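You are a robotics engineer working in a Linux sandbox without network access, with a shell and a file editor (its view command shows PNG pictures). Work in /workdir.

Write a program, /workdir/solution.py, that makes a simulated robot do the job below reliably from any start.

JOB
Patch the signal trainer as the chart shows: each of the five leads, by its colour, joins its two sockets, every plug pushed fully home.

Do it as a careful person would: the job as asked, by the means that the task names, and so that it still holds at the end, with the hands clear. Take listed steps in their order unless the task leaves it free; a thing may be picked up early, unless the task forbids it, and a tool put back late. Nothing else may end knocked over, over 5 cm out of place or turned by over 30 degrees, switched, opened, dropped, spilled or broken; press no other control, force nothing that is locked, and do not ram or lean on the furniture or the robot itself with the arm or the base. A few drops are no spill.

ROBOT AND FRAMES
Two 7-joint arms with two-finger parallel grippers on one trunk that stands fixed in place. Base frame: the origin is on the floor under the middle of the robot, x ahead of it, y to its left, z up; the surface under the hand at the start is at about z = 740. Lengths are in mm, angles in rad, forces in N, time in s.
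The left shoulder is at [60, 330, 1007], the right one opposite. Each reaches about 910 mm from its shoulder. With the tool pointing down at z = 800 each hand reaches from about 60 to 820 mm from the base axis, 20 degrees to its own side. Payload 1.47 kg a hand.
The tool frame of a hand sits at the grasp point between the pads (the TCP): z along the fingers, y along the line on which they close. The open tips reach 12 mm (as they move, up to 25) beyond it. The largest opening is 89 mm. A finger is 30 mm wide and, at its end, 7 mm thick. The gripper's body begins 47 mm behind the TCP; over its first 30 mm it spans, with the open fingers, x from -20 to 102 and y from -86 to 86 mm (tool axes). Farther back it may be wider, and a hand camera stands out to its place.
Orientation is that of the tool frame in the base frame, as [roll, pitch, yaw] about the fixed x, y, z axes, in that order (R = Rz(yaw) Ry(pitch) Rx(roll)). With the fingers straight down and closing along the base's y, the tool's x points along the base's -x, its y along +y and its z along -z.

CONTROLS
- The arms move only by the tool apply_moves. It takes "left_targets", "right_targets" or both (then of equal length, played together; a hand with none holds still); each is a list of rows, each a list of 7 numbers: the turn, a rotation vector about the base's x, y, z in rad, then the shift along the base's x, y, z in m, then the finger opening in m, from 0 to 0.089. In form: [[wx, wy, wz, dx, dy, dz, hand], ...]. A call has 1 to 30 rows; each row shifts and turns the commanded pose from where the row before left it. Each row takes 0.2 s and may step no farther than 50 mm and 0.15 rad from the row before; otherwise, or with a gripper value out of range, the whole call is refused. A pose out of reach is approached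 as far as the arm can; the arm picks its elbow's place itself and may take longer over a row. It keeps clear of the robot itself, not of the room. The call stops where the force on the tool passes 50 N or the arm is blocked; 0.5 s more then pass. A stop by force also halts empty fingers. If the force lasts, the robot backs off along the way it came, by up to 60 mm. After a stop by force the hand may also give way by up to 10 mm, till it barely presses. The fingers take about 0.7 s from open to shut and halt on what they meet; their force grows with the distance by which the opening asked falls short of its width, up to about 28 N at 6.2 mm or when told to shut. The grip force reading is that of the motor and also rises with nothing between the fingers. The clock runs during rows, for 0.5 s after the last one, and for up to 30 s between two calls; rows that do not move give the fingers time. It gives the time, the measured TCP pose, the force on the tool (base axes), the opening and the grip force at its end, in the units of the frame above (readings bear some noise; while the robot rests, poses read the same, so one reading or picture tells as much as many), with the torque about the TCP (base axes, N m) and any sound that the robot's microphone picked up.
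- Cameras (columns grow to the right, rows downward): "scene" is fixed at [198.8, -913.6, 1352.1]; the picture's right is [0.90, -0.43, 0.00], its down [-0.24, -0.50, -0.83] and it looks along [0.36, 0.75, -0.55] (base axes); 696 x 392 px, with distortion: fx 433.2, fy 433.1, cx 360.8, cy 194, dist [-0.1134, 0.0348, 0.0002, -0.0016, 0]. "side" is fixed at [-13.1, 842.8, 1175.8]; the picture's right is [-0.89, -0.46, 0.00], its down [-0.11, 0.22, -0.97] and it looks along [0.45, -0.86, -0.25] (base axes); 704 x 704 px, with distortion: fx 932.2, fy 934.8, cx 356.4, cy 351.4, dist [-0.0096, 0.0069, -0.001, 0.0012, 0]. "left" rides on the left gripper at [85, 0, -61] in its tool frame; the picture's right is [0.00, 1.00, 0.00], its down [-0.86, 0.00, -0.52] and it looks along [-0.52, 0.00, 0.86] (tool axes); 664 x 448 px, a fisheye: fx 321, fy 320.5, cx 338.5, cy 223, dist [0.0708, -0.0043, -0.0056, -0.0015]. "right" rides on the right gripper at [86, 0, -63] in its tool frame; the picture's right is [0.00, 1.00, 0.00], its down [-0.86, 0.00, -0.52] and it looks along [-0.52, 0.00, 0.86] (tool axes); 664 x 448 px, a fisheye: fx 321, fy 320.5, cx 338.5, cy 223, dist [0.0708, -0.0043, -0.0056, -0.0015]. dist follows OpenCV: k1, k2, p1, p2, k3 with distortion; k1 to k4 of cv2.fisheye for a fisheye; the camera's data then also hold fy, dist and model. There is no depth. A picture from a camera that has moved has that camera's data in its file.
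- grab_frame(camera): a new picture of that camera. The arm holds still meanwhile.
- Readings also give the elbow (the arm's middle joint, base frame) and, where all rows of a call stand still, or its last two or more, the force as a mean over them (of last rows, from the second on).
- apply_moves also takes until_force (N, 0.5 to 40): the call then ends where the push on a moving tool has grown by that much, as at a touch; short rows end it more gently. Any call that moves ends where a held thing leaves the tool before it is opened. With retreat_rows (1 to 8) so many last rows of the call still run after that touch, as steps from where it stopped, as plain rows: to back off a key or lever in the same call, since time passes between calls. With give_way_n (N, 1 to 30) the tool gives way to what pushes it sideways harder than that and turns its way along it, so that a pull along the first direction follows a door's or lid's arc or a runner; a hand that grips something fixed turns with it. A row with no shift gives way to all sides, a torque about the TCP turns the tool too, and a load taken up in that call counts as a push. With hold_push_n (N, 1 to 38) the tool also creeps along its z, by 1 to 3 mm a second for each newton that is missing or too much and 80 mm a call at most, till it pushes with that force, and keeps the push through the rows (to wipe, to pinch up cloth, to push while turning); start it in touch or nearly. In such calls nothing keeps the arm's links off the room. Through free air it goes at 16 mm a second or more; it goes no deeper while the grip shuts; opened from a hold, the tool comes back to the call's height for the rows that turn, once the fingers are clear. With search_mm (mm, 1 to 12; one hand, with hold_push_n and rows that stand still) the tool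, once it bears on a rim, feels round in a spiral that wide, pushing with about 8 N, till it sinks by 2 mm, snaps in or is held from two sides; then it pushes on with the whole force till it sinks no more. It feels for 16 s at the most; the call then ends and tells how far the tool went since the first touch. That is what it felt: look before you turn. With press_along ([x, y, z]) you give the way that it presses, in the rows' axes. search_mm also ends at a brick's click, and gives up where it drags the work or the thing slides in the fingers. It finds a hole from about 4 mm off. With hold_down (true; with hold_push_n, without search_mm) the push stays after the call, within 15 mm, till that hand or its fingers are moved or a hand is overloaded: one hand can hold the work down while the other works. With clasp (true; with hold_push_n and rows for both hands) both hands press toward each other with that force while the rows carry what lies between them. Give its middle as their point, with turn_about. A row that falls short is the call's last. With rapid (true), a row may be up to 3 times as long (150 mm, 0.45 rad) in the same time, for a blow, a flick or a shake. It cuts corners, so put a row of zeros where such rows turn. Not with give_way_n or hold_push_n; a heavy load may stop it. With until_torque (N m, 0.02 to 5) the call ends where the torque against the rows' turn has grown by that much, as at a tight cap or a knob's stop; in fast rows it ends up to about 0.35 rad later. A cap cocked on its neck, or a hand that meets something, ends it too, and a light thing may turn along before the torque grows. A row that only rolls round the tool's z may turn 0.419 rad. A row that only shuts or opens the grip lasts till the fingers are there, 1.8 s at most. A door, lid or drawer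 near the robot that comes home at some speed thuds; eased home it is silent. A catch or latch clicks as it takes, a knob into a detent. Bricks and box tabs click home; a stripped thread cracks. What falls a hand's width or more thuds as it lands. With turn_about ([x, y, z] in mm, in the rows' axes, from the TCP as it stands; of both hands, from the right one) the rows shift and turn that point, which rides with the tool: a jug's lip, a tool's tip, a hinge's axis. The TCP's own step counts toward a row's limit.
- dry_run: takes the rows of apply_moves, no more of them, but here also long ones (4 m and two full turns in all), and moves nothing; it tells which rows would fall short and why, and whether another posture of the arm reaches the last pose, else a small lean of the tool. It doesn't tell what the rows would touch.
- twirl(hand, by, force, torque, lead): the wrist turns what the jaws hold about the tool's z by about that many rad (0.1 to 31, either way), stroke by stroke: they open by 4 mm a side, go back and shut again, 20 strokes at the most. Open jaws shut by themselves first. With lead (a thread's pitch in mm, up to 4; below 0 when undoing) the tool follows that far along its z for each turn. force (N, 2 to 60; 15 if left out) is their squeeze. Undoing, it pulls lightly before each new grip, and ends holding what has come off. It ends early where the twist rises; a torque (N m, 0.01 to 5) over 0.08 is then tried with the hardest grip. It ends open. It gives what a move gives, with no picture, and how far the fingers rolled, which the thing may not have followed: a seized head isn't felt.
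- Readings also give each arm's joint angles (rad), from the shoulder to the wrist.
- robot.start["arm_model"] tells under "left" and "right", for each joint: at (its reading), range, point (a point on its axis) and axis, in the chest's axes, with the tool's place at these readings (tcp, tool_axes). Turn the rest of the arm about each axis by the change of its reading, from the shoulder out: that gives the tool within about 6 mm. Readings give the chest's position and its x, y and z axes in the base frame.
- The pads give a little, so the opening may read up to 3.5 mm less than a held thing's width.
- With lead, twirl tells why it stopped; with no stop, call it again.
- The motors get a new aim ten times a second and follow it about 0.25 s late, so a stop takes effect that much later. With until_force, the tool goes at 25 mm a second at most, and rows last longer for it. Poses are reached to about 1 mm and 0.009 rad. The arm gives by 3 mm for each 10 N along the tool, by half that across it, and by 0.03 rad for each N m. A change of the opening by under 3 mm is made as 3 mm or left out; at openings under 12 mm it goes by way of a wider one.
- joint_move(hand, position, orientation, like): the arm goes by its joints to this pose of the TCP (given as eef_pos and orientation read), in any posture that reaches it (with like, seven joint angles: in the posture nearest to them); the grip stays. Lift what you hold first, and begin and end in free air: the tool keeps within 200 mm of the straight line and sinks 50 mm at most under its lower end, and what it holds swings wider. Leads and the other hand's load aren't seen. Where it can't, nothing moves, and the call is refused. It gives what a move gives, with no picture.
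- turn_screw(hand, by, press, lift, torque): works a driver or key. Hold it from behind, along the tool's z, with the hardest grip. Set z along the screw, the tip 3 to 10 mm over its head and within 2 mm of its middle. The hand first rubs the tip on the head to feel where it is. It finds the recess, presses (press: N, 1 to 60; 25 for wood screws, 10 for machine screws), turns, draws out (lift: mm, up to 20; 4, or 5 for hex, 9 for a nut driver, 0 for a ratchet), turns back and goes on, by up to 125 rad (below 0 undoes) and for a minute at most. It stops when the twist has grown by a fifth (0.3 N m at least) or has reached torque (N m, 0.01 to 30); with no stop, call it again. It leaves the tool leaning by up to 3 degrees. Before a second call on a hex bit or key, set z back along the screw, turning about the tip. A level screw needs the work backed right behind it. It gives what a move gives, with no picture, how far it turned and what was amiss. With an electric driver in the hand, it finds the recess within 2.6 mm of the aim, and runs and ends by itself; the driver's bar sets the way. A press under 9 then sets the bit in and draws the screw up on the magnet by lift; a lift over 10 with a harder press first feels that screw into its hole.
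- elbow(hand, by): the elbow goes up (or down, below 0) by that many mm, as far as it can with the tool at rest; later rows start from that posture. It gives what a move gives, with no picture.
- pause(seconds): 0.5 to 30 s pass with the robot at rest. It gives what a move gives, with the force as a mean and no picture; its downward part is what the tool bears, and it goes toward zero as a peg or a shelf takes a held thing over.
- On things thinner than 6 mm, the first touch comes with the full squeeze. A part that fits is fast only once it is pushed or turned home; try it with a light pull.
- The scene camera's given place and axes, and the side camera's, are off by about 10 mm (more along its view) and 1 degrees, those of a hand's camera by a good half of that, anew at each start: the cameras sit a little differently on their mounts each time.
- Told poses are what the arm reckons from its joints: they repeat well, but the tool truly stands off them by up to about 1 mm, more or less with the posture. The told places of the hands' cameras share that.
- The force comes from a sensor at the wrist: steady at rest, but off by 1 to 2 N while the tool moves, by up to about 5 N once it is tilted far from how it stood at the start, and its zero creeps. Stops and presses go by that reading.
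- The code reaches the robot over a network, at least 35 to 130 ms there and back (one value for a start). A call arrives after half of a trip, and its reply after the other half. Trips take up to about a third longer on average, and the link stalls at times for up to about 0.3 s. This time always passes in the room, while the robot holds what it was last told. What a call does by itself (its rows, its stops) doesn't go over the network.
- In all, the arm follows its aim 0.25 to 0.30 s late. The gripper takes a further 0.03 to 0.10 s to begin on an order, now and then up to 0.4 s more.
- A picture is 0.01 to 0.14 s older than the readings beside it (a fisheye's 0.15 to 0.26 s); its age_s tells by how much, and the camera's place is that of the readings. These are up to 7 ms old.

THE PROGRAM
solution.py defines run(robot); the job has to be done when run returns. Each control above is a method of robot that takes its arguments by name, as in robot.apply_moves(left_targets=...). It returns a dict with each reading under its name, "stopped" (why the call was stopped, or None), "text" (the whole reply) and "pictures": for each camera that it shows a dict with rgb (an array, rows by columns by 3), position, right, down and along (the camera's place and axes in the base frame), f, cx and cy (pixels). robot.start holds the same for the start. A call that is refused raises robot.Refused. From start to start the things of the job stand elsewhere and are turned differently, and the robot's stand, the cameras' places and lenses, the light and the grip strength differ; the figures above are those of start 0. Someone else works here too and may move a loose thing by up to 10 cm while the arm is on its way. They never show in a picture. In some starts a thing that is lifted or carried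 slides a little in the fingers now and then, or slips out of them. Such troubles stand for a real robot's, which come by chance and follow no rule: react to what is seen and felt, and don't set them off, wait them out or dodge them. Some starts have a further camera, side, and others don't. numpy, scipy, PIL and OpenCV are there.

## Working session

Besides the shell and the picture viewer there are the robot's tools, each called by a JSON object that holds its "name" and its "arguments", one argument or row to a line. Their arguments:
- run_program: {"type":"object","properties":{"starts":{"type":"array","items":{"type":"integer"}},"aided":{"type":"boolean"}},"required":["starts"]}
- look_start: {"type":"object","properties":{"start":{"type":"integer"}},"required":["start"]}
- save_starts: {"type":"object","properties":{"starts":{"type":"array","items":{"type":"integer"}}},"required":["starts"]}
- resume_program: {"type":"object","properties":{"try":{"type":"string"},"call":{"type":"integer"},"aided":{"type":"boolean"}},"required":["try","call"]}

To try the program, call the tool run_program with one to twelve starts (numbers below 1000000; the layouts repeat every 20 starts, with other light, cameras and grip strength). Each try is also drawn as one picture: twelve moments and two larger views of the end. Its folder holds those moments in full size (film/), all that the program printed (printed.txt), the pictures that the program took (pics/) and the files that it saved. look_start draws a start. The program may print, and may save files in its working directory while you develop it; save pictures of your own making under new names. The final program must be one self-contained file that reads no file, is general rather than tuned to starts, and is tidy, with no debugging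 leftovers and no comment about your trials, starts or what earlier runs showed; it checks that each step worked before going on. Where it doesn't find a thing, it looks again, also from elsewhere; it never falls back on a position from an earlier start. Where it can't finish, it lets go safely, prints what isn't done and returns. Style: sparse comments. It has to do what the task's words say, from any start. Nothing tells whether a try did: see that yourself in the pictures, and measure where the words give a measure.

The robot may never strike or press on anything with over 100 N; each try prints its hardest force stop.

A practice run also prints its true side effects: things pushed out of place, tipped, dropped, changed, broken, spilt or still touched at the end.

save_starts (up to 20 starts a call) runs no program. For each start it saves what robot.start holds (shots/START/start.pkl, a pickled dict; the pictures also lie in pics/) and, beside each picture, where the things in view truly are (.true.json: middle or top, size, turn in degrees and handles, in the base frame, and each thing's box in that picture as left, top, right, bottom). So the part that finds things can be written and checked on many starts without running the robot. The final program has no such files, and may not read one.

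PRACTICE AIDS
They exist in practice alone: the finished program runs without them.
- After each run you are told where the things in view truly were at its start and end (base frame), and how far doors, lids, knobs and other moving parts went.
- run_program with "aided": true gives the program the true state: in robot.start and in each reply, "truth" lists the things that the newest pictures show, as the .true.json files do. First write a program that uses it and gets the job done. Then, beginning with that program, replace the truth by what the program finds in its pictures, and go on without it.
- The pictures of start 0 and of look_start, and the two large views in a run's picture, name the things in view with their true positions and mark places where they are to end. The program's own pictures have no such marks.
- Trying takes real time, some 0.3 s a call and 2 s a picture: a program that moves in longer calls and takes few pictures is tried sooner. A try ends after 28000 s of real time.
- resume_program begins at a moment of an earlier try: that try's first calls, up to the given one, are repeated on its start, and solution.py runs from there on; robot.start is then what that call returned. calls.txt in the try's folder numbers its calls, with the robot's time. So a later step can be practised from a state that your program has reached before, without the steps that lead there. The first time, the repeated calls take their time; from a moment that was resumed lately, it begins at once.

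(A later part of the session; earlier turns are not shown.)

```bash
cd /workdir/dev; wc -l *.py *.sh; cat main.py
```

```text
   42 ba0.py
  205 core.py
  113 det.py
   26 e1.py
   66 exp1.py
   29 geo.py
   27 lg.py
   13 m.py
  747 main.py
   23 meas.py
   13 meas2.py
   14 mont.py
   38 panel0.py
   11 show.py
   16 t1.py
   26 t2.py
   12 t3.py
   58 tail.py
   16 truth.py
   17 v1.py
   35 xb.py
    3 build.sh
    3 lv.sh
 1553 total
"""Patches the signal trainer with the right arm, guided by the camera on its hand."""
import itertools

import cv2
import numpy as np
from scipy import ndimage
from scipy.optimize import least_squares
from scipy.spatial.transform import Rotation

# Sockets are counted from the left of the panel.
RINGS = 'red red blue yellow yellow yellow green red blue green white white'.split()
CHART = {'red': (1, 7), 'blue': (2, 8), 'yellow': (4, 5), 'green': (6, 9), 'white': (10, 11)}
# Hue, its tolerance and full saturation.
HUES = {'red': (0, 16, 0.62), 'yellow': (46, 14, 0.58), 'green': (130, 35, 0.38), 'blue': (220, 25, 0.52)}

TABLE = 740.0
SOCKET_Z = TABLE + 46
SOCKET_PITCH = 35.0
TRAINER = np.array([110.0, 444.0, 110.0])
PLUG_HALF = 7.0
PLUG_FACE = 12.7
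PLUG_TIP = 29.0
LEAD_SPAN = 370.0
FINGERTIP = 25.1
TRAVEL_Z = TABLE + 145
SHOULDER = np.array([60.0, -330.0, 1007.0])
UP = np.array([0.0, 0.0, 1.0])
DEG = np.pi / 180


# ---------------------------------------------------------------- geometry

def unit(v):
    return v / np.linalg.norm(v, axis=-1, keepdims=True)


def wrap(angle):
    return (angle + np.pi) % (2 * np.pi) - np.pi


def heading(yaw):
    return np.array([np.cos(yaw), np.sin(yaw), 0.0])


def bearing(v):
    return np.arctan2(v[1], v[0])


def at_height(point, z):
    return np.array([point[0], point[1], z])


def ramp(x, low, high):
    return np.clip((x - low) / (high - low), 0, 1)


def lattice(*ranges):
    return np.array(list(itertools.product(*ranges)), float)


def tool_axes(yaw, pitch=0.0, roll=0.0):
    """Fingers down and the camera looking toward yaw; pitch leans the hand back, roll to its right."""
    return Rotation.from_euler('ZXY', [yaw, roll, -pitch]).as_matrix() @ np.diag([-1.0, 1.0, -1.0])


def section(x, half, corner):
    """Outline of a rounded square across a plug's axis."""
    quarter, step = np.divmod(np.arange(12), 3)
    middle, angle = (quarter * 90 + 45) * DEG, (quarter * 90 + step * 45) * DEG
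    inner = (half - corner) * np.sqrt(2)
    return np.stack([np.full(12, x), inner * np.cos(middle) + corner * np.cos(angle),
                     inner * np.sin(middle) + corner * np.sin(angle)], 1)


BODY = np.vstack([section(12.5, 7.1, 3.3), section(-12.5, 7.1, 3.3)])
SLEEVE = np.vstack([section(-12.5, 4.6, 4.6), section(-26, 2.7, 2.7)])
PIN = np.vstack([section(12.5, 2, 2), section(PLUG_TIP, 2, 2)])
TAIL = np.vstack([section(-26, 3, 3), section(-34, 7, 7)])


class Box:
    def __init__(self, middle, axes, size):
        self.middle, self.axes, self.half = middle, axes, np.array(size) / 2

    def gap(self, points):
        beyond = np.abs((points - self.middle) @ self.axes) - self.half
        return (np.linalg.norm(beyond.clip(0), axis=-1) + beyond.max(-1).clip(None, 0)).min()


class Plug:
    """A plug's body; its x axis points along the pin."""

    def __init__(self, colour, at, yaw, tilt=0.0):
        self.colour, self.at, self.yaw, self.score = colour, np.array(at, float), wrap(yaw), 0.0
        ahead, c, s = heading(yaw), np.cos(tilt), np.sin(tilt)
        self.axes = np.stack([c * ahead + s * UP, heading(yaw + np.pi / 2), c * UP - s * ahead], 1)

    def place(self, points):
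        return self.at + np.asarray(points, float) @ self.axes.T

    def box(self):
        return Box(self.place([-3, 0, 0]), self.axes, [34, 14, 14])


class Panel:
    def __init__(self, middle, yaw):
        self.middle, self.yaw = np.array(middle, float), yaw
        self.inward, self.left = heading(yaw), heading(yaw + np.pi / 2)
        self.sockets = self.middle + np.outer(5.5 - np.arange(12), self.left) * SOCKET_PITCH

    def point(self, along, before, z):
        return at_height(self.middle + along * self.left - before * self.inward, z)

    def before(self, points):
        return (self.middle - points) @ self.inward

    def box(self):
        middle = self.point(0, -TRAINER[0] / 2, TABLE + TRAINER[2] / 2)
        return Box(middle, np.stack([self.inward, self.left, UP], 1), TRAINER)

    def seated(self, k, proud=0.0):
        return Plug(RINGS[k], at_height(self.sockets[k] - (PLUG_FACE + proud) * self.inward, SOCKET_Z), self.yaw)


# ---------------------------------------------------------------- vision

class View:
    """A picture of a hand's fisheye camera; mount corrects the told pose of the camera."""

    def __init__(self, picture, mount):
        self.rgb = picture['rgb']
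        self.told_at = np.array(picture['position'], float)
        self.told_axes = np.array([picture[k] for k in ('right', 'down', 'along')], float).T
        self.focal = np.array([picture['f'], picture['fy']], float)
        self.centre = np.array([picture['cx'], picture['cy']], float)
        self.lens = [*picture['dist'][::-1], 1.0]
        self.set_mount(mount)
        self.balance()
        self.cache = {}

    def set_mount(self, mount):
        self.at = self.told_at + self.told_axes @ mount[:3]
        self.axes = self.told_axes @ Rotation.from_rotvec(mount[3:]).as_matrix()

    def balance(self):
        """Takes the grey table as the reference for colour and brightness."""
        image = cv2.GaussianBlur(self.rgb.astype(np.float32), (0, 0), 0.6) + 1
        rows, columns = np.mgrid[0:image.shape[0]:6, 0:image.shape[1]:6]
        steep = self.rays(np.dstack([columns, rows]))[..., 2]
        below = image[rows, columns][steep < np.quantile(steep, 0.6)]
        grey = below[below.min(1) > 0.65 * below.max(1)]
        grey = grey[grey[:, 1] > 0.6 * np.quantile(grey[:, 1], 0.8)]
        warmth = grey[:, 0] / grey[:, 2]
        table = grey[warmth < np.quantile(warmth, 0.3) * 1.03]
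        cast = np.median(table / table[:, 1:2], 0) * np.median(table[:, 1])
        self.image = image / cast.astype(np.float32)
        self.hsv = cv2.cvtColor(self.image, cv2.COLOR_RGB2HSV)

    def project(self, points):
        p = (np.asarray(points, float) - self.at) @ self.axes
        radius = np.hypot(p[..., 0], p[..., 1]) + 1e-9
        angle = np.minimum(np.arctan2(radius, p[..., 2]), 1.4)
        stretch = angle * np.polyval(self.lens, angle ** 2) / radius
        return p[..., :2] * stretch[..., None] * self.focal + self.centre

    def rays(self, pixels):
        q = (np.asarray(pixels, float) - self.centre) / self.focal
        angle = radius = np.linalg.norm(q, axis=-1, keepdims=True) + 1e-9
        for _ in range(8):
            angle = radius / np.polyval(self.lens, angle ** 2)
        return np.concatenate([q / radius * np.sin(angle), np.cos(angle)], -1) @ self.axes.T

    def on_plane(self, pixels, point, normal=UP):
        rays = self.rays(pixels)
        return self.at + rays * (((point - self.at) @ normal) / (rays @ normal))[..., None]

    def scale(self, point):
        return self.focal[0] / np.linalg.norm(point - self.at)

    def share(self, kind):
        """How much each pixel looks like a lead of this colour, or like the bare 'table'."""
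        if kind not in self.cache:
            self.cache[kind] = self.classify(kind).astype(np.float32)
        return self.cache[kind]

    def classify(self, kind):
        hue, saturation, value = np.moveaxis(self.hsv, 2, 0)
        if kind in HUES:
            middle, span, full = HUES[kind]
            off = np.abs((hue - middle + 180) % 360 - 180)
            return ramp(off, 1.3 * span, 0.8 * span) * ramp(saturation / full, 0.4, 1) * ramp(value, 0.1, 0.22)
        smooth = cv2.GaussianBlur(self.image, (0, 0), 0.8)
        warmth = np.log(smooth[..., 0] / smooth[..., 2])
        plain = (saturation < 0.1) & (value > 0.65)
        if kind == 'table':
            return plain & (np.abs(warmth) < 0.05) & (self.share('white') < 0.5)
        shrink = min(1.0, (self.at[2] - TABLE) / self.focal[0] / 2)
        ground = np.where(plain, value * 100, 100).clip(0, 255).astype(np.uint8)
        ground = cv2.medianBlur(cv2.resize(ground, None, fx=shrink, fy=shrink, interpolation=cv2.INTER_AREA), 25)
        lighter = value * 100 / cv2.resize(ground, value.shape[::-1]) - 1
        return ramp(lighter / 0.3 + warmth.clip(None, 0.1) / 0.08, 0.3, 1.1) * ramp(saturation, 0.2, 0.15)

    def sample(self, image, points):
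        pixels = self.project(points)
        values = ndimage.map_coordinates(image, pixels.reshape(-1, 2).T[::-1], order=1)
        return values.reshape(pixels.shape[:-1])

    def outside(self, points, pixels):
        """Distance of the pixels from the outline of a convex body, below 0 inside it."""
        hull = cv2.convexHull(self.project(points).astype(np.float32))[:, 0].astype(float)
        normals = unit((np.roll(hull, -1, 0) - hull)[:, ::-1] * [1, -1] + 1e-9)
        return (pixels @ normals.T - (hull * normals).sum(1)).max(1)

    def dark_spots(self, sigma):
        if sigma not in self.cache:
            level = np.log(self.hsv[..., 2] + 0.18)
            xx, yy, xy = (ndimage.gaussian_filter(level, sigma, order=o) for o in ((0, 2), (2, 0), (1, 1)))
            spot = np.sqrt((xx * yy - xy * xy).clip(0)) * sigma ** 2 * (xx > 0)
            y, x = np.add(np.nonzero(((spot == ndimage.maximum_filter(spot, 7)) & (spot > 0.06))[2:-2, 2:-2]), 2)
            shift = [(a - b) / (2 * (a + b - 2 * spot[y, x]))
                     for a, b in ((spot[y, x - 1], spot[y, x + 1]), (spot[y - 1, x], spot[y + 1, x]))]
            self.cache[sigma] = np.stack([x + shift[0], y + shift[1]], 1), spot[y, x]
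        return self.cache[sigma]


def find_panel(view):
    """The row of coloured rings as (panel, {socket: pixel}), or None."""
    pixels, colours = [], []
    for colour in HUES:
        _, _, stats, centres = cv2.connectedComponentsWithStats((view.share(colour) > 0.3).astype(np.uint8))
        for (_, _, width, height, area), centre in zip(stats[1:], centres[1:]):
            if area > 8 and max(width, height) < 50:
                pixels.append(centre)
                colours.append(colour)
    if len(pixels) < 6:
        return None
    spots = view.on_plane(pixels, SOCKET_Z * UP)[:, :2]
    same = np.array(colours)[:, None] == np.array(RINGS)
    pairs = np.argwhere(same)
    best, found = 5.0, None
    for i, a in pairs:
        for j, b in pairs[pairs[:, 1] > a + 2]:
            step = (spots[j] - spots[i]) / (b - a)
            if abs(np.hypot(*step) / SOCKET_PITCH - 1) > 0.15 or step[1] > -0.6 * SOCKET_PITCH:
                continue
            row = spots[i] + np.outer(np.arange(12) - a, step)
            gaps = np.linalg.norm(spots[:, None] - row, axis=2) + 99 * ~same
            score = (1 - (gaps.min(0) / 7) ** 2).clip(0).sum()
            if score > best:
                seen = {k: pixels[gaps[:, k].argmin()] for k in range(12) if gaps[:, k].min() < 6}
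                best, found = score, (Panel([*row.mean(0), SOCKET_Z], np.arctan2(step[0], -step[1])), seen)
    return found


def find_holes(view, panel, sockets, reach):
    """{socket: pixel} for the holes that show within reach (mm) of where the panel has them."""
    seen = {}
    for k in sockets:
        scale = view.scale(panel.sockets[k])
        spots, strength = view.dark_spots(round(2 * max(1.2, 1.35 * scale)) / 2)
        near = np.linalg.norm(spots - view.project(panel.sockets[k]), axis=1) < reach * scale
        if near.any():
            seen[k] = spots[near][strength[near].argmax()]
    return seen


def hole_errors(view, panel, seen):
    return (view.project(panel.sockets[list(seen)]) - np.reshape(list(seen.values()), (-1, 2))).ravel()


def fit_mount(sightings, mount, panel):
    """The camera's mount and the panel's pose from the sockets seen in several views, and the misfit."""
    def misfit(x):
        errors = [x[:3] / 20, x[3:6] / 0.03]
        for view, seen in sightings:
            view.set_mount(x[:6])
            errors.append(hole_errors(view, Panel(x[6:9], x[9]), seen))
        return np.concatenate(errors)

    x = least_squares(misfit, np.r_[mount, panel.middle, panel.yaw], loss='soft_l1', f_scale=0.7, x_scale='jac').x
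    return x[:6], Panel(x[6:9], x[9]), np.quantile(np.abs(misfit(x)[6:]), 0.8)


def fit_panel(view, panel, seen):
    """The panel, slid on the table to match these holes."""
    def slid(x):
        return Panel(panel.middle + [x[0], x[1], 0], panel.yaw + x[2] / 200)

    def misfit(x):
        return np.r_[hole_errors(view, slid(x), seen), x / 10]

    return slid(least_squares(misfit, np.zeros(3), loss='cauchy', f_scale=1.0).x)


def margin(view, plug, pixels):
    return np.minimum(view.outside(plug.place(BODY), pixels), view.outside(plug.place(SLEEVE), pixels))


def patch(view, plug, reach):
    """The pixels on and around a plug, but for those where its pin and cord may be."""
    scale = view.scale(plug.at)
    outline, step = view.project(plug.place(np.vstack([BODY, SLEEVE]))), max(1, int(0.8 * scale))
    low = np.maximum(outline.min(0) - reach * scale, 0).astype(int)
    high = np.maximum(np.minimum(outline.max(0) + reach * scale, view.rgb.shape[1::-1]).astype(int), low)
    pixels = np.mgrid[low[0]:high[0]:step, low[1]:high[1]:step].reshape(2, -1).T
    distance = margin(view, plug, pixels)
    around = (distance < reach * scale) & (view.outside(plug.place(TAIL), pixels) > 0)
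    if plug.colour == 'white':
        around &= view.outside(plug.place(PIN), pixels) > scale
    return pixels[around | (distance < 0)]


def rate(view, plug):
    pixels = patch(view, plug, 3.5)
    seen, distance = view.share(plug.colour)[pixels[:, 1], pixels[:, 0]], margin(view, plug, pixels)
    inner, outer = seen[distance < -0.5], seen[distance > 0.5]
    return inner.mean() - outer.mean() if min(len(inner), len(outer)) > 10 else 0.0


def refine(view, plug):
    """Slides and turns a level plug until its outline fits the picture."""
    for blur in (1.5, 0.5):
        pixels = patch(view, plug, 5)
        if len(pixels) < 30:
            return plug
        seen, soft = view.share(plug.colour)[pixels[:, 1], pixels[:, 0]], max(1, blur * view.scale(plug.at))

        def moved(x):
            return Plug(plug.colour, plug.at + [x[0] - 10, x[1] - 10, 0], plug.yaw + (x[2] - 10) / 20)

        def misfit(x):
            return 0.5 - 0.5 * np.tanh(margin(view, moved(x), pixels) / soft) - seen

        plug = moved(least_squares(misfit, np.full(3, 10.0), diff_step=0.01, max_nfev=8, xtol=1e-3, ftol=1e-3).x)
    plug.score = rate(view, plug)
    return plug


def cord_behind(view, plug):
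    fan = np.array([heading(plug.yaw + np.pi + a) for a in np.linspace(-1.2, 1.2, 25)])
    points = plug.place([-26, 0, -3]) + fan[:, None] * np.arange(7, 24, 2)[:, None]
    return view.sample(view.share(plug.colour), points).mean(1).max()


def find_plugs(view, colour, centre, radius, panel, seated):
    """The plugs of a colour that lie on the table, the best match first."""
< truncated lines 372-449 >
...       azimuth = bearing(at - SHOULDER)
        joint = wrap(np.pi + azimuth - yaw)
        if joint * self.joints[6] < 0 and abs(joint) > np.pi - 12 * DEG:
            joint += 2 * np.pi * np.sign(self.joints[6])
        rough = self.joints[6] - joint + azimuth - bearing(self.at - self.elbow)
        return rough + wrap(yaw - self.yaw - rough)

    def travel(self, at, axes):
        return self.move(at, axes, self.spin_to(at, bearing(-axes[:, 0])))

    def rise(self):
        if self.at[2] < TRAVEL_Z - 5:
            self.shift(-self.axes[:, 2] * (TRAVEL_Z - self.at[2]) / -self.axes[2, 2], rest=0)

    def grip(self, opening):
        if opening != self.opening:
            self.opening = opening
            self.play([self.row()] * 3)

    def look(self):
        return View(self.robot.grab_frame(camera=self.side)['pictures'][self.side], self.mount)


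class Grip:
    """A way to take a plug off the table; only a square one holds it well enough to plug it in."""

    def __init__(self, plug, turn=0.0, lean=0.0, opening=24.0, back=8.0, lift=1.5, aside=0.0):
        self.plug, self.turn, self.opening = plug, turn, opening
        self.square = turn == 0 and abs(lean) < 9 * DEG and lift < 2
        self.axes = tool_axes(plug.yaw + turn, 0, lean)
        sunk = (PLUG_HALF - lift - (opening / 2 + 7) * abs(np.sin(lean))) / np.cos(lean)
        self.at = plug.place([-back, aside, 0]) - (FINGERTIP - sunk) * self.axes[:, 2]

    def hand(self):
        """Points on the fingers, their knuckles, the gripper's body and the camera."""
        inner, across = self.opening / 2, np.linspace(-15, 15, 5)
        half = np.vstack([lattice(across, [inner, inner + 7], np.linspace(FINGERTIP, 10, 4)),
                          lattice(across, [inner, inner + 14], np.linspace(10, -25, 6)),
                          lattice(across, [inner + 51], [-47, -65, -85]),
                          lattice([-20, 20, 60, 102], [0, 35], [-47, -65, -85])])
        return self.at + np.vstack([half, half * [1, -1, 1]]) @ self.axes.T

    def gap(self, boxes):
        hand = self.hand()
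        return min(box.gap(hand) for box in boxes)

    def cord_in_the_way(self, view):
        """Whether a cord lies where the fingers come down or close."""
        side = np.arange(10.5, self.opening / 2 + 8)
        points = self.plug.place(lattice(np.arange(-24, 9), np.r_[side, -side], [2 - PLUG_HALF]))
        return sum((view.sample(view.share(colour), points) > 0.6).sum() for colour in CHART) > 10


def reachable(at, axes):
    wrist = at - 247 * axes[:, 2] - SHOULDER
    return np.hypot(np.hypot(*wrist[:2]) - 76, wrist[2]) < 640


# ---------------------------------------------------------------- the job

class Job:
    def __init__(self, robot):
        self.robot, self.arm = robot, Arm(robot, 'right')
        self.panel, self.filled, self.lying, self.overview = None, set(), [], None

    def park_left_arm(self):
        left = Arm(self.robot, 'left')
        left.move(np.array([380.0, 330.0, 1130.0]), tool_axes(45 * DEG), rest=0)

    def facing(self, turn=0.0, pitch=0.0, roll=0.0):
        """The hand toward the panel, turned and rolled toward the side where the wrist has room."""
        side = np.sign(self.arm.joints[6])
        return tool_axes(self.panel.yaw + side * turn * DEG, pitch * DEG, side * roll * DEG)

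    def spot_panel(self):
        found = find_panel(self.arm.look())
        for x, y in ((400, -280), (450, -120), (420, -450), (300, -280)):
            if not found:
                self.arm.travel(np.array([x, y, 1060.0]), tool_axes(np.sign(self.arm.joints[6]) * 25 * DEG))
                found = find_panel(self.arm.look())
        self.panel = found and found[0]
        return bool(found)

    def calibrate(self):
        """Finds the panel and the camera's true mount from five views of the sockets."""
        if not self.spot_panel():
            return False
        arm, side, sightings = self.arm, np.sign(self.arm.joints[6]), []
        for along, before, z, *angles in ((-60, 130, 220, 25, 0, 0), (-100, 90, 120, 25, 20, 0), (-20, 90, 120, 25, 15, 20),
                                          (-20, 90, 120, 35, 0, -20), (-170, 120, 160, 80, 0, 0)):
            arm.move(self.panel.point(side * along, before, TABLE + z), self.facing(*angles), rest=3)
            view = arm.look()
            found = find_panel(view)
            if found:
                sightings.append((view, found[1]))
        if len(sightings) < 4:
            return False
        mount, panel, _ = fit_mount(sightings, arm.mount, self.panel)
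        sightings = [(view, find_holes(view, panel, range(12), 2)) for view, _ in sightings]
        mount, panel, misfit = fit_mount(sightings, mount, panel)
        if misfit > 0.7 or sum(len(seen) for _, seen in sightings) < 30:
            return False
        arm.mount, self.panel = mount, panel
        return True

    def track_panel(self, view):
        empty = [k for k in range(12) if k not in self.filled]
        seen = find_holes(view, self.panel, empty, 4)
        if len(seen) >= 2:
            self.panel = fit_panel(view, self.panel, seen)
        return seen

    def seated(self):
        return [self.panel.seated(k) for k in self.filled]

    def missing(self, colour):
        return [k for k in CHART[colour] if k not in self.filled]

    def survey(self):
        """Finds the loose plugs, from further places while some are missing."""
        arm, self.lying = self.arm, []
        for i, (along, before, z) in enumerate(((0, 170, 270), (170, 200, 220), (-170, 200, 220), (0, 80, 200))):
            at = self.panel.point(along, before, TABLE + z)
            arm.rise()
            arm.travel(at, tool_axes(bearing(at - SHOULDER) + np.sign(arm.joints[6]) * 12 * DEG, -15 * DEG))
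            view = arm.look()
            if i == 0:
                self.overview = view
                self.track_panel(view)
            for colour in CHART:
                if self.missing(colour):
                    self.lying += find_plugs(view, colour, self.panel.point(0, 170, 0), 400, self.panel, self.seated())
            self.lying.sort(key=lambda p: -p.score)
            kept = []
            for plug in self.lying:
                mates = [p for p in kept if p.colour == plug.colour]
                if len(mates) < len(self.missing(plug.colour)) and all(np.linalg.norm(p.at - plug.at) > 15 for p in mates):
                    kept.append(plug)
            self.lying = kept
            if sum(p.score > 0.6 for p in kept) == 10 - len(self.filled):
                break

    def other_end(self, plug):
        ends = [p.at for p in self.lying + self.seated() if p.colour == plug.colour]
        ends = [at for at in ends if np.linalg.norm(at - plug.at) > 12]
        return ends[0] if ends else None

    def choose(self):
        """The next plug and its socket: a lead is finished first, then the one nearest to the panel follows."""
        def order(colour):
            return len(self.missing(colour)), np.mean([self.panel.before(p.at) for p in self.lying if p.colour == colour])

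        colour = min({p.colour for p in self.lying}, key=order)
        plugs = sorted((p for p in self.lying if p.colour == colour), key=lambda p: -p.at @ self.panel.left)
        sockets = self.missing(colour)
        if len(plugs) < 2:
            return plugs[0], min(sockets, key=lambda k: np.linalg.norm(self.panel.sockets[k] - plugs[0].at))
        first = min((0, 1), key=lambda i: np.linalg.norm(self.panel.sockets[sockets[i]] - plugs[1 - i].at))
        return plugs[first], sockets[first]

    def obstacles(self, plug):
        others = [p for p in self.lying + self.seated() if np.linalg.norm(p.at - plug.at) > 9]
        return [self.panel.box()] + [p.box() for p in others]

    def plan(self, plug, view):
        """The best grip on a plug that clears the trainer and the other plugs, or None."""
        away = np.sign(plug.axes[:, 1] @ self.panel.inward) * DEG
        grips = [Grip(plug, lean=lean * away, opening=opening, lift=1.5 - lean / 10)
                 for lean in (0, 4, 8) for opening in (24, 20)]
        grips = [grip for grip in grips if not grip.cord_in_the_way(view)]
        grips += [Grip(plug, turn, 0, opening, 4, 4.8) for turn in (0, np.pi) for opening in (24, 20)]
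        grips += [Grip(plug, 0, lean * away, 22, 2, 0.5) for lean in (12, 16, 20)]
        grips += [Grip(plug, turn * DEG, 0, 54, 6, 4.5, -np.sign(turn) * aside)
                  for aside in (0, 6, 12, 16) for turn in (90, -90, 80, -80, 100, -100)]
        boxes = self.obstacles(plug)
        return next((g for g in grips if g.gap(boxes[:1]) > 3 and g.gap(boxes) > 1 and reachable(g.at, g.axes)), None)

    def pick(self, plug):
        """Takes hold of a plug and returns the grip, or None."""
        arm, view = self.arm, self.overview
        for attempt in range(4):
            grip = self.plan(plug, view)
            if grip is None:
                return None
            above = grip.at + grip.axes[:, 2] * (TRAVEL_Z - grip.at[2]) / grip.axes[2, 2]
            if attempt and np.linalg.norm(above - arm.at) < 15 and np.abs(grip.axes - arm.axes).max() < 0.2:
                break
            arm.opening = grip.opening
            arm.travel(above, grip.axes)
            view = arm.look()
            found = find_plugs(view, plug.colour, plug.at, 40, self.panel, self.seated())
            if not found:
                return None
            self.lying = [p for p in self.lying if p is not plug]
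            plug = min(found, key=lambda p: np.linalg.norm(p.at - plug.at))
            self.lying.append(plug)
        else:
            return None
        arm.opening, down = grip.opening, grip.axes[:, 2]
        arm.move(above, grip.axes, rest=0)
        if not arm.move(grip.at - 16 * down, grip.axes, rest=1, until_force=6):
            return None
        arm.move(grip.at - 16 * down, grip.axes, rest=0)
        touched = not arm.shift(grip.at - arm.at, step=2.5, until_force=2.5)
        if arm.at[2] > grip.at[2] + 5:
            return None
        if touched:
            arm.shift(-1.0 * down)
            grip.square &= arm.at[2] < grip.at[2] + 2.5
        arm.grip(0)
        grip.square &= arm.width < 15.5
        grip.held = (plug.at - arm.at) @ arm.axes * [1, 0, 1]
        return grip if arm.width > 11 else None

    def lift(self, plug):
        """Rises to travelling height, a little toward the lead's other end so that the cord stays slack."""
        arm, end = self.arm, self.other_end(plug)
        arm.rise()
        return arm.width > 11

    def free_spot(self, plug):
        """The nearest bare place where the plug can be taken squarely."""
        view, end = self.overview, self.other_end(plug)
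        bare = np.maximum(view.share('table'), cv2.dilate(view.share(plug.colour), np.ones((5, 5))))
        footprint = lattice(np.arange(-32, 33, 2), np.arange(-21, 22, 1.5), [-PLUG_HALF])
        options = lattice(np.arange(-200, 201, 8), np.arange(-200, 201, 8), np.arange(-180, 180, 30))
        for dx, dy, turn in options[np.argsort(np.linalg.norm(options * [1, 1, 0.8], axis=1))]:
            spot = Plug(plug.colour, plug.at + [dx, dy, 0], plug.yaw + turn * DEG)
            if self.panel.before(spot.at) < 75 or (end is not None and np.linalg.norm(spot.at - end) > LEAD_SPAN - 25):
                continue
            if view.sample(bare, spot.place(footprint)).mean() > 0.995 and Grip(spot).gap(self.obstacles(plug)) > 8:
                return spot
        return None

    def set_down(self, grip):
        arm, spot = self.arm, self.free_spot(grip.plug)
        if spot is None:
            spot = Plug(grip.plug.colour, self.panel.point(0, 180, TABLE + PLUG_HALF), self.panel.yaw)
        axes = tool_axes(spot.yaw + grip.turn)
        at = spot.at - axes @ grip.held
        arm.travel(at_height(at, TRAVEL_Z), axes)
        arm.move(at_height(at, TABLE + FINGERTIP + 35), axes, rest=0)
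        arm.shift(-34 * UP, step=3, until_force=2.5)
        self.let_go(grip.opening)

    def let_go(self, opening=24.0):
        self.arm.grip(opening)
        self.arm.rise()

    def insert(self, grip, k):
        """Brings the held plug before socket k and pushes it home; tells whether it went home."""
        arm = self.arm
        tip = grip.held - [PLUG_TIP, 0, 0]

        def pose(gap):
            target = at_height(self.panel.sockets[k] - gap * self.panel.inward, SOCKET_Z)
            for roll in (0, 4, 8, 12, 16):
                axes = tool_axes(self.panel.yaw, 0, roll * DEG)
                if reachable(target + (gap + 22) * self.panel.inward - axes @ tip, axes):
                    break
            return target - axes @ tip, axes

        def tip_depth():
            return -self.panel.before(arm.at + arm.axes @ tip)

        at, axes = pose(22)
        arm.travel(at_height(at, TRAVEL_Z), axes)
        if arm.width < 11 or not arm.move(at, axes, rest=3) or arm.width < 11:
            return False
        self.track_panel(arm.look())
        arm.move(*pose(7), rest=3)
        self.track_panel(arm.look())
        at, axes = pose(3)
        for _ in range(3):
            error = at + axes @ tip - arm.at - arm.axes @ tip
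            if np.linalg.norm(error) > 0.3:
                arm.shift(error)
        inward = self.panel.inward
        if not arm.shift(10 * inward, step=1.5, until_force=7) and tip_depth() < 4:
            arm.play([arm.row()] * 3, hold_push_n=9, search_mm=5, press_along=inward.tolist())
            if tip_depth() < 4:
                arm.shift(-25 * inward)
                return False
        home = PLUG_TIP - PLUG_FACE
        arm.shift((home + 5 - tip_depth()) * inward, step=2, rest=2)
        snapped = 'snap' in arm.reply['text']
        arm.shift((arm.force @ inward + 1) / 2.8 * inward)
        return snapped or tip_depth() > home - 1.5

    def patch_one(self, plug, k):
        arm = self.arm
        grip = self.pick(plug)
        if grip is None or not self.lift(grip.plug):
            self.let_go(max(arm.opening, arm.width + 8))
        elif not grip.square:
            self.set_down(grip)
        elif self.insert(grip, k):
            self.let_go()
            self.filled.add(k)
            standing_proud(arm.look(), self.panel, k)
        elif arm.width > 11:
            arm.rise()
            self.set_down(grip)
        else:
            self.let_go()

    def run(self):
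        self.park_left_arm()
        if not any(self.calibrate() for _ in range(3)):
            print('Not done: the panel of the trainer was not found.')
            return
        self.arm.grip(24.0)
        for _ in range(18):
            self.survey()
            if not self.lying:
                break
            self.patch_one(*self.choose())
        for colour in CHART:
            if self.missing(colour):
                print(f'Not done: the {colour} lead is not plugged in at both ends.')


def run(robot):
    Job(robot).run()
```

```bash
cd /workdir/dev; cat tail.py build.sh lv.sh lg.py e1.py t3.py; ls ../runs
```

```text
# ---- development logging
import pickle as _pk, time as _tm, traceback as _tb
np.set_printoptions(precision=1, suppress=True, legacy='1.25', linewidth=200)
_F = None; _LOG = []; _J = [None]; _N = [0]; _DEPTH = [0]
def _P(*a): print('  ' * _DEPTH[0], *a, file=_F, flush=True)
def _s(x):
    if isinstance(x, Plug): return f'{x.colour}{x.at}@{np.degrees(x.yaw):.0f}/{x.score:.2f}'
    if isinstance(x, Grip): return f'Grip(sq={x.square},turn={np.degrees(x.turn):.0f},lean={np.degrees(np.arccos(min(1,-x.axes[2,2]))):.0f},w={x.opening},z={x.at[2]:.1f},held={getattr(x,"held",None)})'
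    if isinstance(x, (list, tuple)): return '[' + ', '.join(map(_s, x)) + ']'
    if isinstance(x, dict): return str(list(x))
    if isinstance(x, (View, Job, Panel)): return ''
    if isinstance(x, float): return f'{x:.2f}'
    return str(x)
def _wrap(f, name, enter):
    def g(*a, **k):
        if enter: _P('>', name, *map(_s, a)); _DEPTH[0] += 1
        t = _tm.process_time()
        try: r = f(*a, **k)
        finally: _DEPTH[0] -= enter
        j = _J[0]; extra = ''
        if name in ('calibrate', 'track_panel') and j.panel: extra = f'{j.panel.middle} {np.degrees(j.panel.yaw):.2f} ' + (f'{j.arm.mount[:3]}' if name == 'calibrate' else '')
        if name == 'survey': extra = _s(j.lying)
        if name == 'fit_mount': r_ = r[2]
        else: r_ = r
        _P('<', name, *([] if enter else map(_s, a[-1:] if name == 'standing_proud' else [])), '=', _s(r_), extra, f'cpu{_tm.process_time()-t:.1f}' if _tm.process_time()-t > 2 else '')
        return r
    return g
class _Spy:
    def __init__(s, r): s.r = r; s.start = r.start; s.Refused = r.Refused
    def __getattr__(s, name):
        def call(**k):
            r = getattr(s.r, name)(**k); _N[0] += 1; j = _J[0]
            if name == 'grab_frame':
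                a = j.arm; tag = [f.name for f in _tb.extract_stack() if f.name in vars(Job)][-1]
                p = dict(r['pictures'][k['camera']]); p['rgb'] = cv2.imencode('.png', p['rgb'])[1]
                _LOG.append(dict(call=_N[0], tag=tag, pic=p, at=a.at, axes=a.axes, width=a.width, mount=a.mount, truth=r.get('truth'), filled=set(j.filled), panel=j.panel and (j.panel.middle, j.panel.yaw)))
                _P(f'#{_N[0]} PIC {len(_LOG)-1} {tag}')
            elif name != 'dry_run':
                side = 'left' if 'left_targets' in k else 'right'
                text = [l for l in r['text'].split('\n') if not l.startswith(('left', 'right', 'chest', 'time', 'done')) and l.strip()]
                o = {x: y for x, y in k.items() if not x.endswith('targets') and x != 'press_along'}
                _P(f'#{_N[0]} t{r["time_s"]:.0f} {side[0]} n{len(k.get(side+"_targets",[]))}', np.array(r[side+'_eef_pos']), 'F', np.array(r.get(side+'_mean force', r[side+'_wrist_force'])), 'w', r[side+'_grip_width'], 'J', np.array(r[side+'_joint angles'])[[0,2,6]], o or '', ' | '.join(text)[:260])
            return r
        return call
for _n in _ENTER if '_ENTER' in globals() else 'calibrate survey pick set_down insert patch_one inspect reseat enter push_home pull_out'.split():
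    if hasattr(Job, _n): setattr(Job, _n, _wrap(getattr(Job, _n), _n, 1))
for _n in 'track_panel plan free_spot choose'.split():
    if hasattr(Job, _n): setattr(Job, _n, _wrap(getattr(Job, _n), _n, 0))
for _n in 'fit_mount standing_proud pose_in_hand'.split():
    if _n in globals(): globals()[_n] = _wrap(globals()[_n], _n, 0)
def run(robot):
    global _F
    _F = open('log.txt', 'w'); _J[0] = j = Job(_Spy(robot))
    try: (_experiment if '_experiment' in globals() else Job.run)(j)
    except Exception: _P(_tb.format_exc()); print('EXCEPTION', _tb.format_exc()[-300:])
    finally: _pk.dump(_LOG, open('log.pkl', 'wb'))
#!/bin/bash
# build.sh [experiment.py]
cd /workdir; cat dev/main.py dev/tail.py $1 > solution.py; python3 -m py_compile solution.py
#!/bin/bash
# key lines of a log
sed -e 's/the force on the tool changed by as much as was asked; the commanded pose now lies on the row.s line, as far along as the tool got/TOUCH/' -e 's/stopped in row //' -e 's/(right hand)//' $1/log.txt | grep -E "${2:-> patch_one|< pick|< insert|proud|free_spot|< calibrate|search_mm|heard|left the tool|reach|limit|blocked|Trace|Error}" | sed 's/^ *//' | cut -c1-${3:-190}
import sys,pickle; sys.path.insert(0,'/workdir/dev')
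from main import *
import main
np.set_printoptions(precision=1,suppress=True,legacy='1.25',linewidth=200)
def load(run): return pickle.load(open(f'/workdir/runs/{run}/log.pkl','rb'))
def view(e):
    p=dict(e['pic']); p['rgb']=cv2.imdecode(p['rgb'],1); return View(p,e['mount'])
def things(e,name):
    t=e['truth']; t=t['things'] if isinstance(t,dict) else (t or [])
    return [np.array(x['centre']) for x in t if x['name']==name]
def tile(ims,cols,out='/workdir/view/a.png'):
    ims=list(ims)
    while len(ims)%cols: ims.append(ims[0]*0)
    cv2.imwrite(out,np.vstack([np.hstack(ims[i:i+cols]) for i in range(0,len(ims),cols)])[...,::-1])
def prep(rgb,label,crop=None,sc=1,gamma=.8):
    im=rgb[::-1,::-1]
    if crop: im=im[crop[1]:crop[3],crop[0]:crop[2]]
    im=cv2.resize(np.ascontiguousarray(im),None,fx=sc,fy=sc,interpolation=cv2.INTER_CUBIC if sc>1 else cv2.INTER_AREA)
    im=(255*(im/255)**gamma).astype(np.uint8); cv2.putText(im,label,(4,14),0,.5,(255,255,0),1); return im
if __name__=='__main__':
    # lg.py cols scale crop|- run:i,j,k ...
    cols,sc=int(sys.argv[1]),float(sys.argv[2]); crop=None if sys.argv[3]=='-' else list(map(int,sys.argv[3].split(','))); ims=[]
    for a in sys.argv[4:]:
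        run,ids=a.split(':'); L=load(run)
        ids=[i for i,e in enumerate(L) if e['tag']==ids] if ids[0].isalpha() else map(int,ids.split(','))
        ims+=[prep(cv2.imdecode(L[i]['pic']['rgb'],1),f"{run[-2:]} {i} {L[i]['tag']} #{L[i]['call']}",crop,sc) for i in ids]
    tile(ims,cols)
def _experiment(j):
    arm = j.arm; j.park_left_arm(); assert j.calibrate(); arm.grip(24.0); j.survey()
    out = open('forces.txt', 'w')
    print(j.panel.middle, np.degrees(j.panel.yaw), [(p.colour, round(j.panel.before(p.at)), round((p.at - j.panel.middle) @ j.panel.left)) for p in j.lying if j.panel.before(p.at) < 80], file=out)
    plug = max((p for p in j.lying if p.colour == 'yellow'), key=lambda p: p.at[1])
    grip = j.pick(plug); arm.rise(); tip = grip.held - [PLUG_TIP, 0, 0]
    def pose(k, gap):
        axes = tool_axes(j.panel.yaw); return at_height(j.panel.sockets[k] - gap * j.panel.inward, SOCKET_Z) - axes @ tip, axes
    depth = lambda: -j.panel.before(arm.at + arm.axes @ tip)
    at, axes = pose(11, 22); arm.travel(at_height(at, TRAVEL_Z), axes)
    for k in (8, 9, 10, 11):
        arm.move(*pose(k, 9), rest=3); j.track_panel(arm.look()); m0 = j.panel.sockets[k].copy()
        at, axes = pose(k, 3)
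        for _ in range(3):
            e = at + axes @ tip - arm.at - arm.axes @ tip
            if np.linalg.norm(e) > 0.3: arm.shift(e)
        inw = j.panel.inward; line = []
        if not arm.shift(14 * inw, step=2, until_force=12): line.append('T')
        snap = False
        for i in range(22):
            line.append(f'{depth():.1f}:{-arm.force @ inw:.0f}' + ('S' if 'snap' in arm.reply['text'] else ''))
            snap |= 'snap' in arm.reply['text']
            if (snap and k < 11) or depth() > 22 or -arm.force @ inw > 40: break
            arm.shift(1.0 * inw, rest=0)
        print(k, *line, file=out, flush=True)
        arm.shift(-30 * inw, step=3); j.track_panel(arm.look()); print('  moved', j.panel.sockets[k] - m0, arm.width, file=out, flush=True)
import sys,time; sys.path.insert(0,'/workdir/dev')
from main import *; from mont import load; from truth import truth
np.set_printoptions(precision=1,suppress=True,legacy='1.25')
for s in range(20):
    t0=time.time(); v=View(load(s)['pictures']['right'],np.zeros(6)); f=find_panel(v)
    if not f: print(s,'no panel'); continue
    pn=f[0]; out=[]
    for c in CHART:
        T=[np.array(t['centre']) for t in truth(s) if t['name']==c+' patch plug']
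        R=find_plugs(v,c,pn.point(0,170,0),400,pn,[])
        out.append(c[0]+':'+','.join('%.2f%s'%(p.score,'' if min(np.linalg.norm(p.at-x) for x in T)<25 else '!') +('F' if (p.at[1]>-200)!=(p.yaw>0) else '') for p in R))
    print(s,len(f[1]),*out,round(time.time()-t0,1))
002_start13
003_start0
004_start0
004_start13
004_start2
005_start11
006_start13
007_start11
008_start13
009_start11
010_start13
011_start0
011_start10
011_start13
011_start7
012_start1
012_start10
012_start12
012_start16
012_start19
012_start3
012_start4
012_start6
```

```bash
cd /workdir/dev; sed -n 305,405p main.py
```

```text
    pixels = np.mgrid[low[0]:high[0]:step, low[1]:high[1]:step].reshape(2, -1).T
    distance = margin(view, plug, pixels)
    around = (distance < reach * scale) & (view.outside(plug.place(TAIL), pixels) > 0)
    if plug.colour == 'white':
        around &= view.outside(plug.place(PIN), pixels) > scale
    return pixels[around | (distance < 0)]


def rate(view, plug):
    pixels = patch(view, plug, 3.5)
    seen, distance = view.share(plug.colour)[pixels[:, 1], pixels[:, 0]], margin(view, plug, pixels)
    inner, outer = seen[distance < -0.5], seen[distance > 0.5]
    return inner.mean() - outer.mean() if min(len(inner), len(outer)) > 10 else 0.0


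def refine(view, plug):
    """Slides and turns a level plug until its outline fits the picture."""
    for blur in (1.5, 0.5):
        pixels = patch(view, plug, 5)
        if len(pixels) < 30:
            return plug
        seen, soft = view.share(plug.colour)[pixels[:, 1], pixels[:, 0]], max(1, blur * view.scale(plug.at))

        def moved(x):
            return Plug(plug.colour, plug.at + [x[0] - 10, x[1] - 10, 0], plug.yaw + (x[2] - 10) / 20)

        def misfit(x):
            return 0.5 - 0.5 * np.tanh(margin(view, moved(x), pixels) / soft) - seen

        plug = moved(least_squares(misfit, np.full(3, 10.0), diff_step=0.01, max_nfev=8, xtol=1e-3, ftol=1e-3).x)
    plug.score = rate(view, plug)
    return plug


def cord_behind(view, plug):
    fan = np.array([heading(plug.yaw + np.pi + a) for a in np.linspace(-1.2, 1.2, 25)])
    points = plug.place([-26, 0, -3]) + fan[:, None] * np.arange(7, 24, 2)[:, None]
    return view.sample(view.share(plug.colour), points).mean(1).max()


def find_plugs(view, colour, centre, radius, panel, seated):
    """The plugs of a colour that lie on the table, the best match first."""
    steps = np.arange(-radius, radius, 1.5)
    grid = np.stack(np.meshgrid(centre[0] + steps, centre[1] + steps, [TABLE + PLUG_HALF]), -1)[:, :, 0]
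    flat = view.sample(view.share(colour), grid)
    mass = ndimage.gaussian_filter(flat, 3)
    blob = mass - ndimage.gaussian_filter(flat, 12)
    peaks = (mass == ndimage.maximum_filter(mass, 13)) & (mass > 0.5) & (blob > 0.25) & (panel.before(grid) > -40)
    around = np.array([22 * heading(a) for a in np.arange(24) * 15 * DEG])
    found = []
    for seed in grid[peaks][np.argsort(-blob[peaks])][:10]:
        pixel = view.project(seed)[None]
        if (panel.box().gap(seed) < 2 or view.sample(view.share('table'), seed + around).mean() < 0.15
                or any(margin(view, plug, pixel) < 2 for plug in seated if plug.colour == colour)):
            continue
        guess = max((Plug(colour, seed, yaw) for yaw in np.arange(8) * np.pi / 8), key=lambda p: rate(view, p))
        both = [refine(view, Plug(colour, seed, guess.yaw + flip)) for flip in (0, np.pi)]
        for plug in both:
            plug.score += 0.25 * (cord_behind(view, plug) - 1)
        plug = max(both, key=lambda p: p.score)
        if plug.score > 0.5:
            found.append(plug)
    found.sort(key=lambda p: -p.score)
    return [p for i, p in enumerate(found) if all(np.linalg.norm(p.at - q.at) > 12 for q in found[:i])]


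def standing_proud(view, panel, k):
    """How far the plug in socket k is from home, or None where none shows there."""
    trials = np.arange(-3, 16, 0.5)
    scores = [rate(view, panel.seated(k, proud)) for proud in trials]
    return trials[np.argmax(scores)] if max(scores) > 0.45 else None


# ---------------------------------------------------------------- motion

class Arm:
    def __init__(self, robot, side):
        self.robot, self.side = robot, side
        self.note(robot.start)
        self.opening, self.mount = min(self.width, 89.0), np.zeros(6)

    def note(self, reply):
        self.reply, self.stopped = reply, reply['stopped']
        self.at = np.array(reply[self.side + '_eef_pos'])
        self.axes = Rotation.from_euler('xyz', reply[self.side + '_orientation']).as_matrix()
        self.yaw = bearing(-self.axes[:, 0])
        self.joints = np.array(reply[self.side + '_joint angles'])
        self.elbow = np.array(reply[self.side + '_elbow'])
        self.width = reply[self.side + '_grip_width']
        self.force = np.array(reply.get(self.side + '_mean force', reply[self.side + '_wrist_force']))

    def row(self, turn=(0, 0, 0), shift=(0, 0, 0)):
        return [*map(float, turn), *(float(s) / 1000 for s in shift), float(self.opening) / 1000]

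    def play(self, rows, **options):
        """Tells whether all rows ran without a stop."""
        for i in range(0, len(rows), 30):
            self.note(self.robot.apply_moves(**{self.side + '_targets': rows[i:i + 30]}, **options))
            if self.stopped:
                return False
        return True
```

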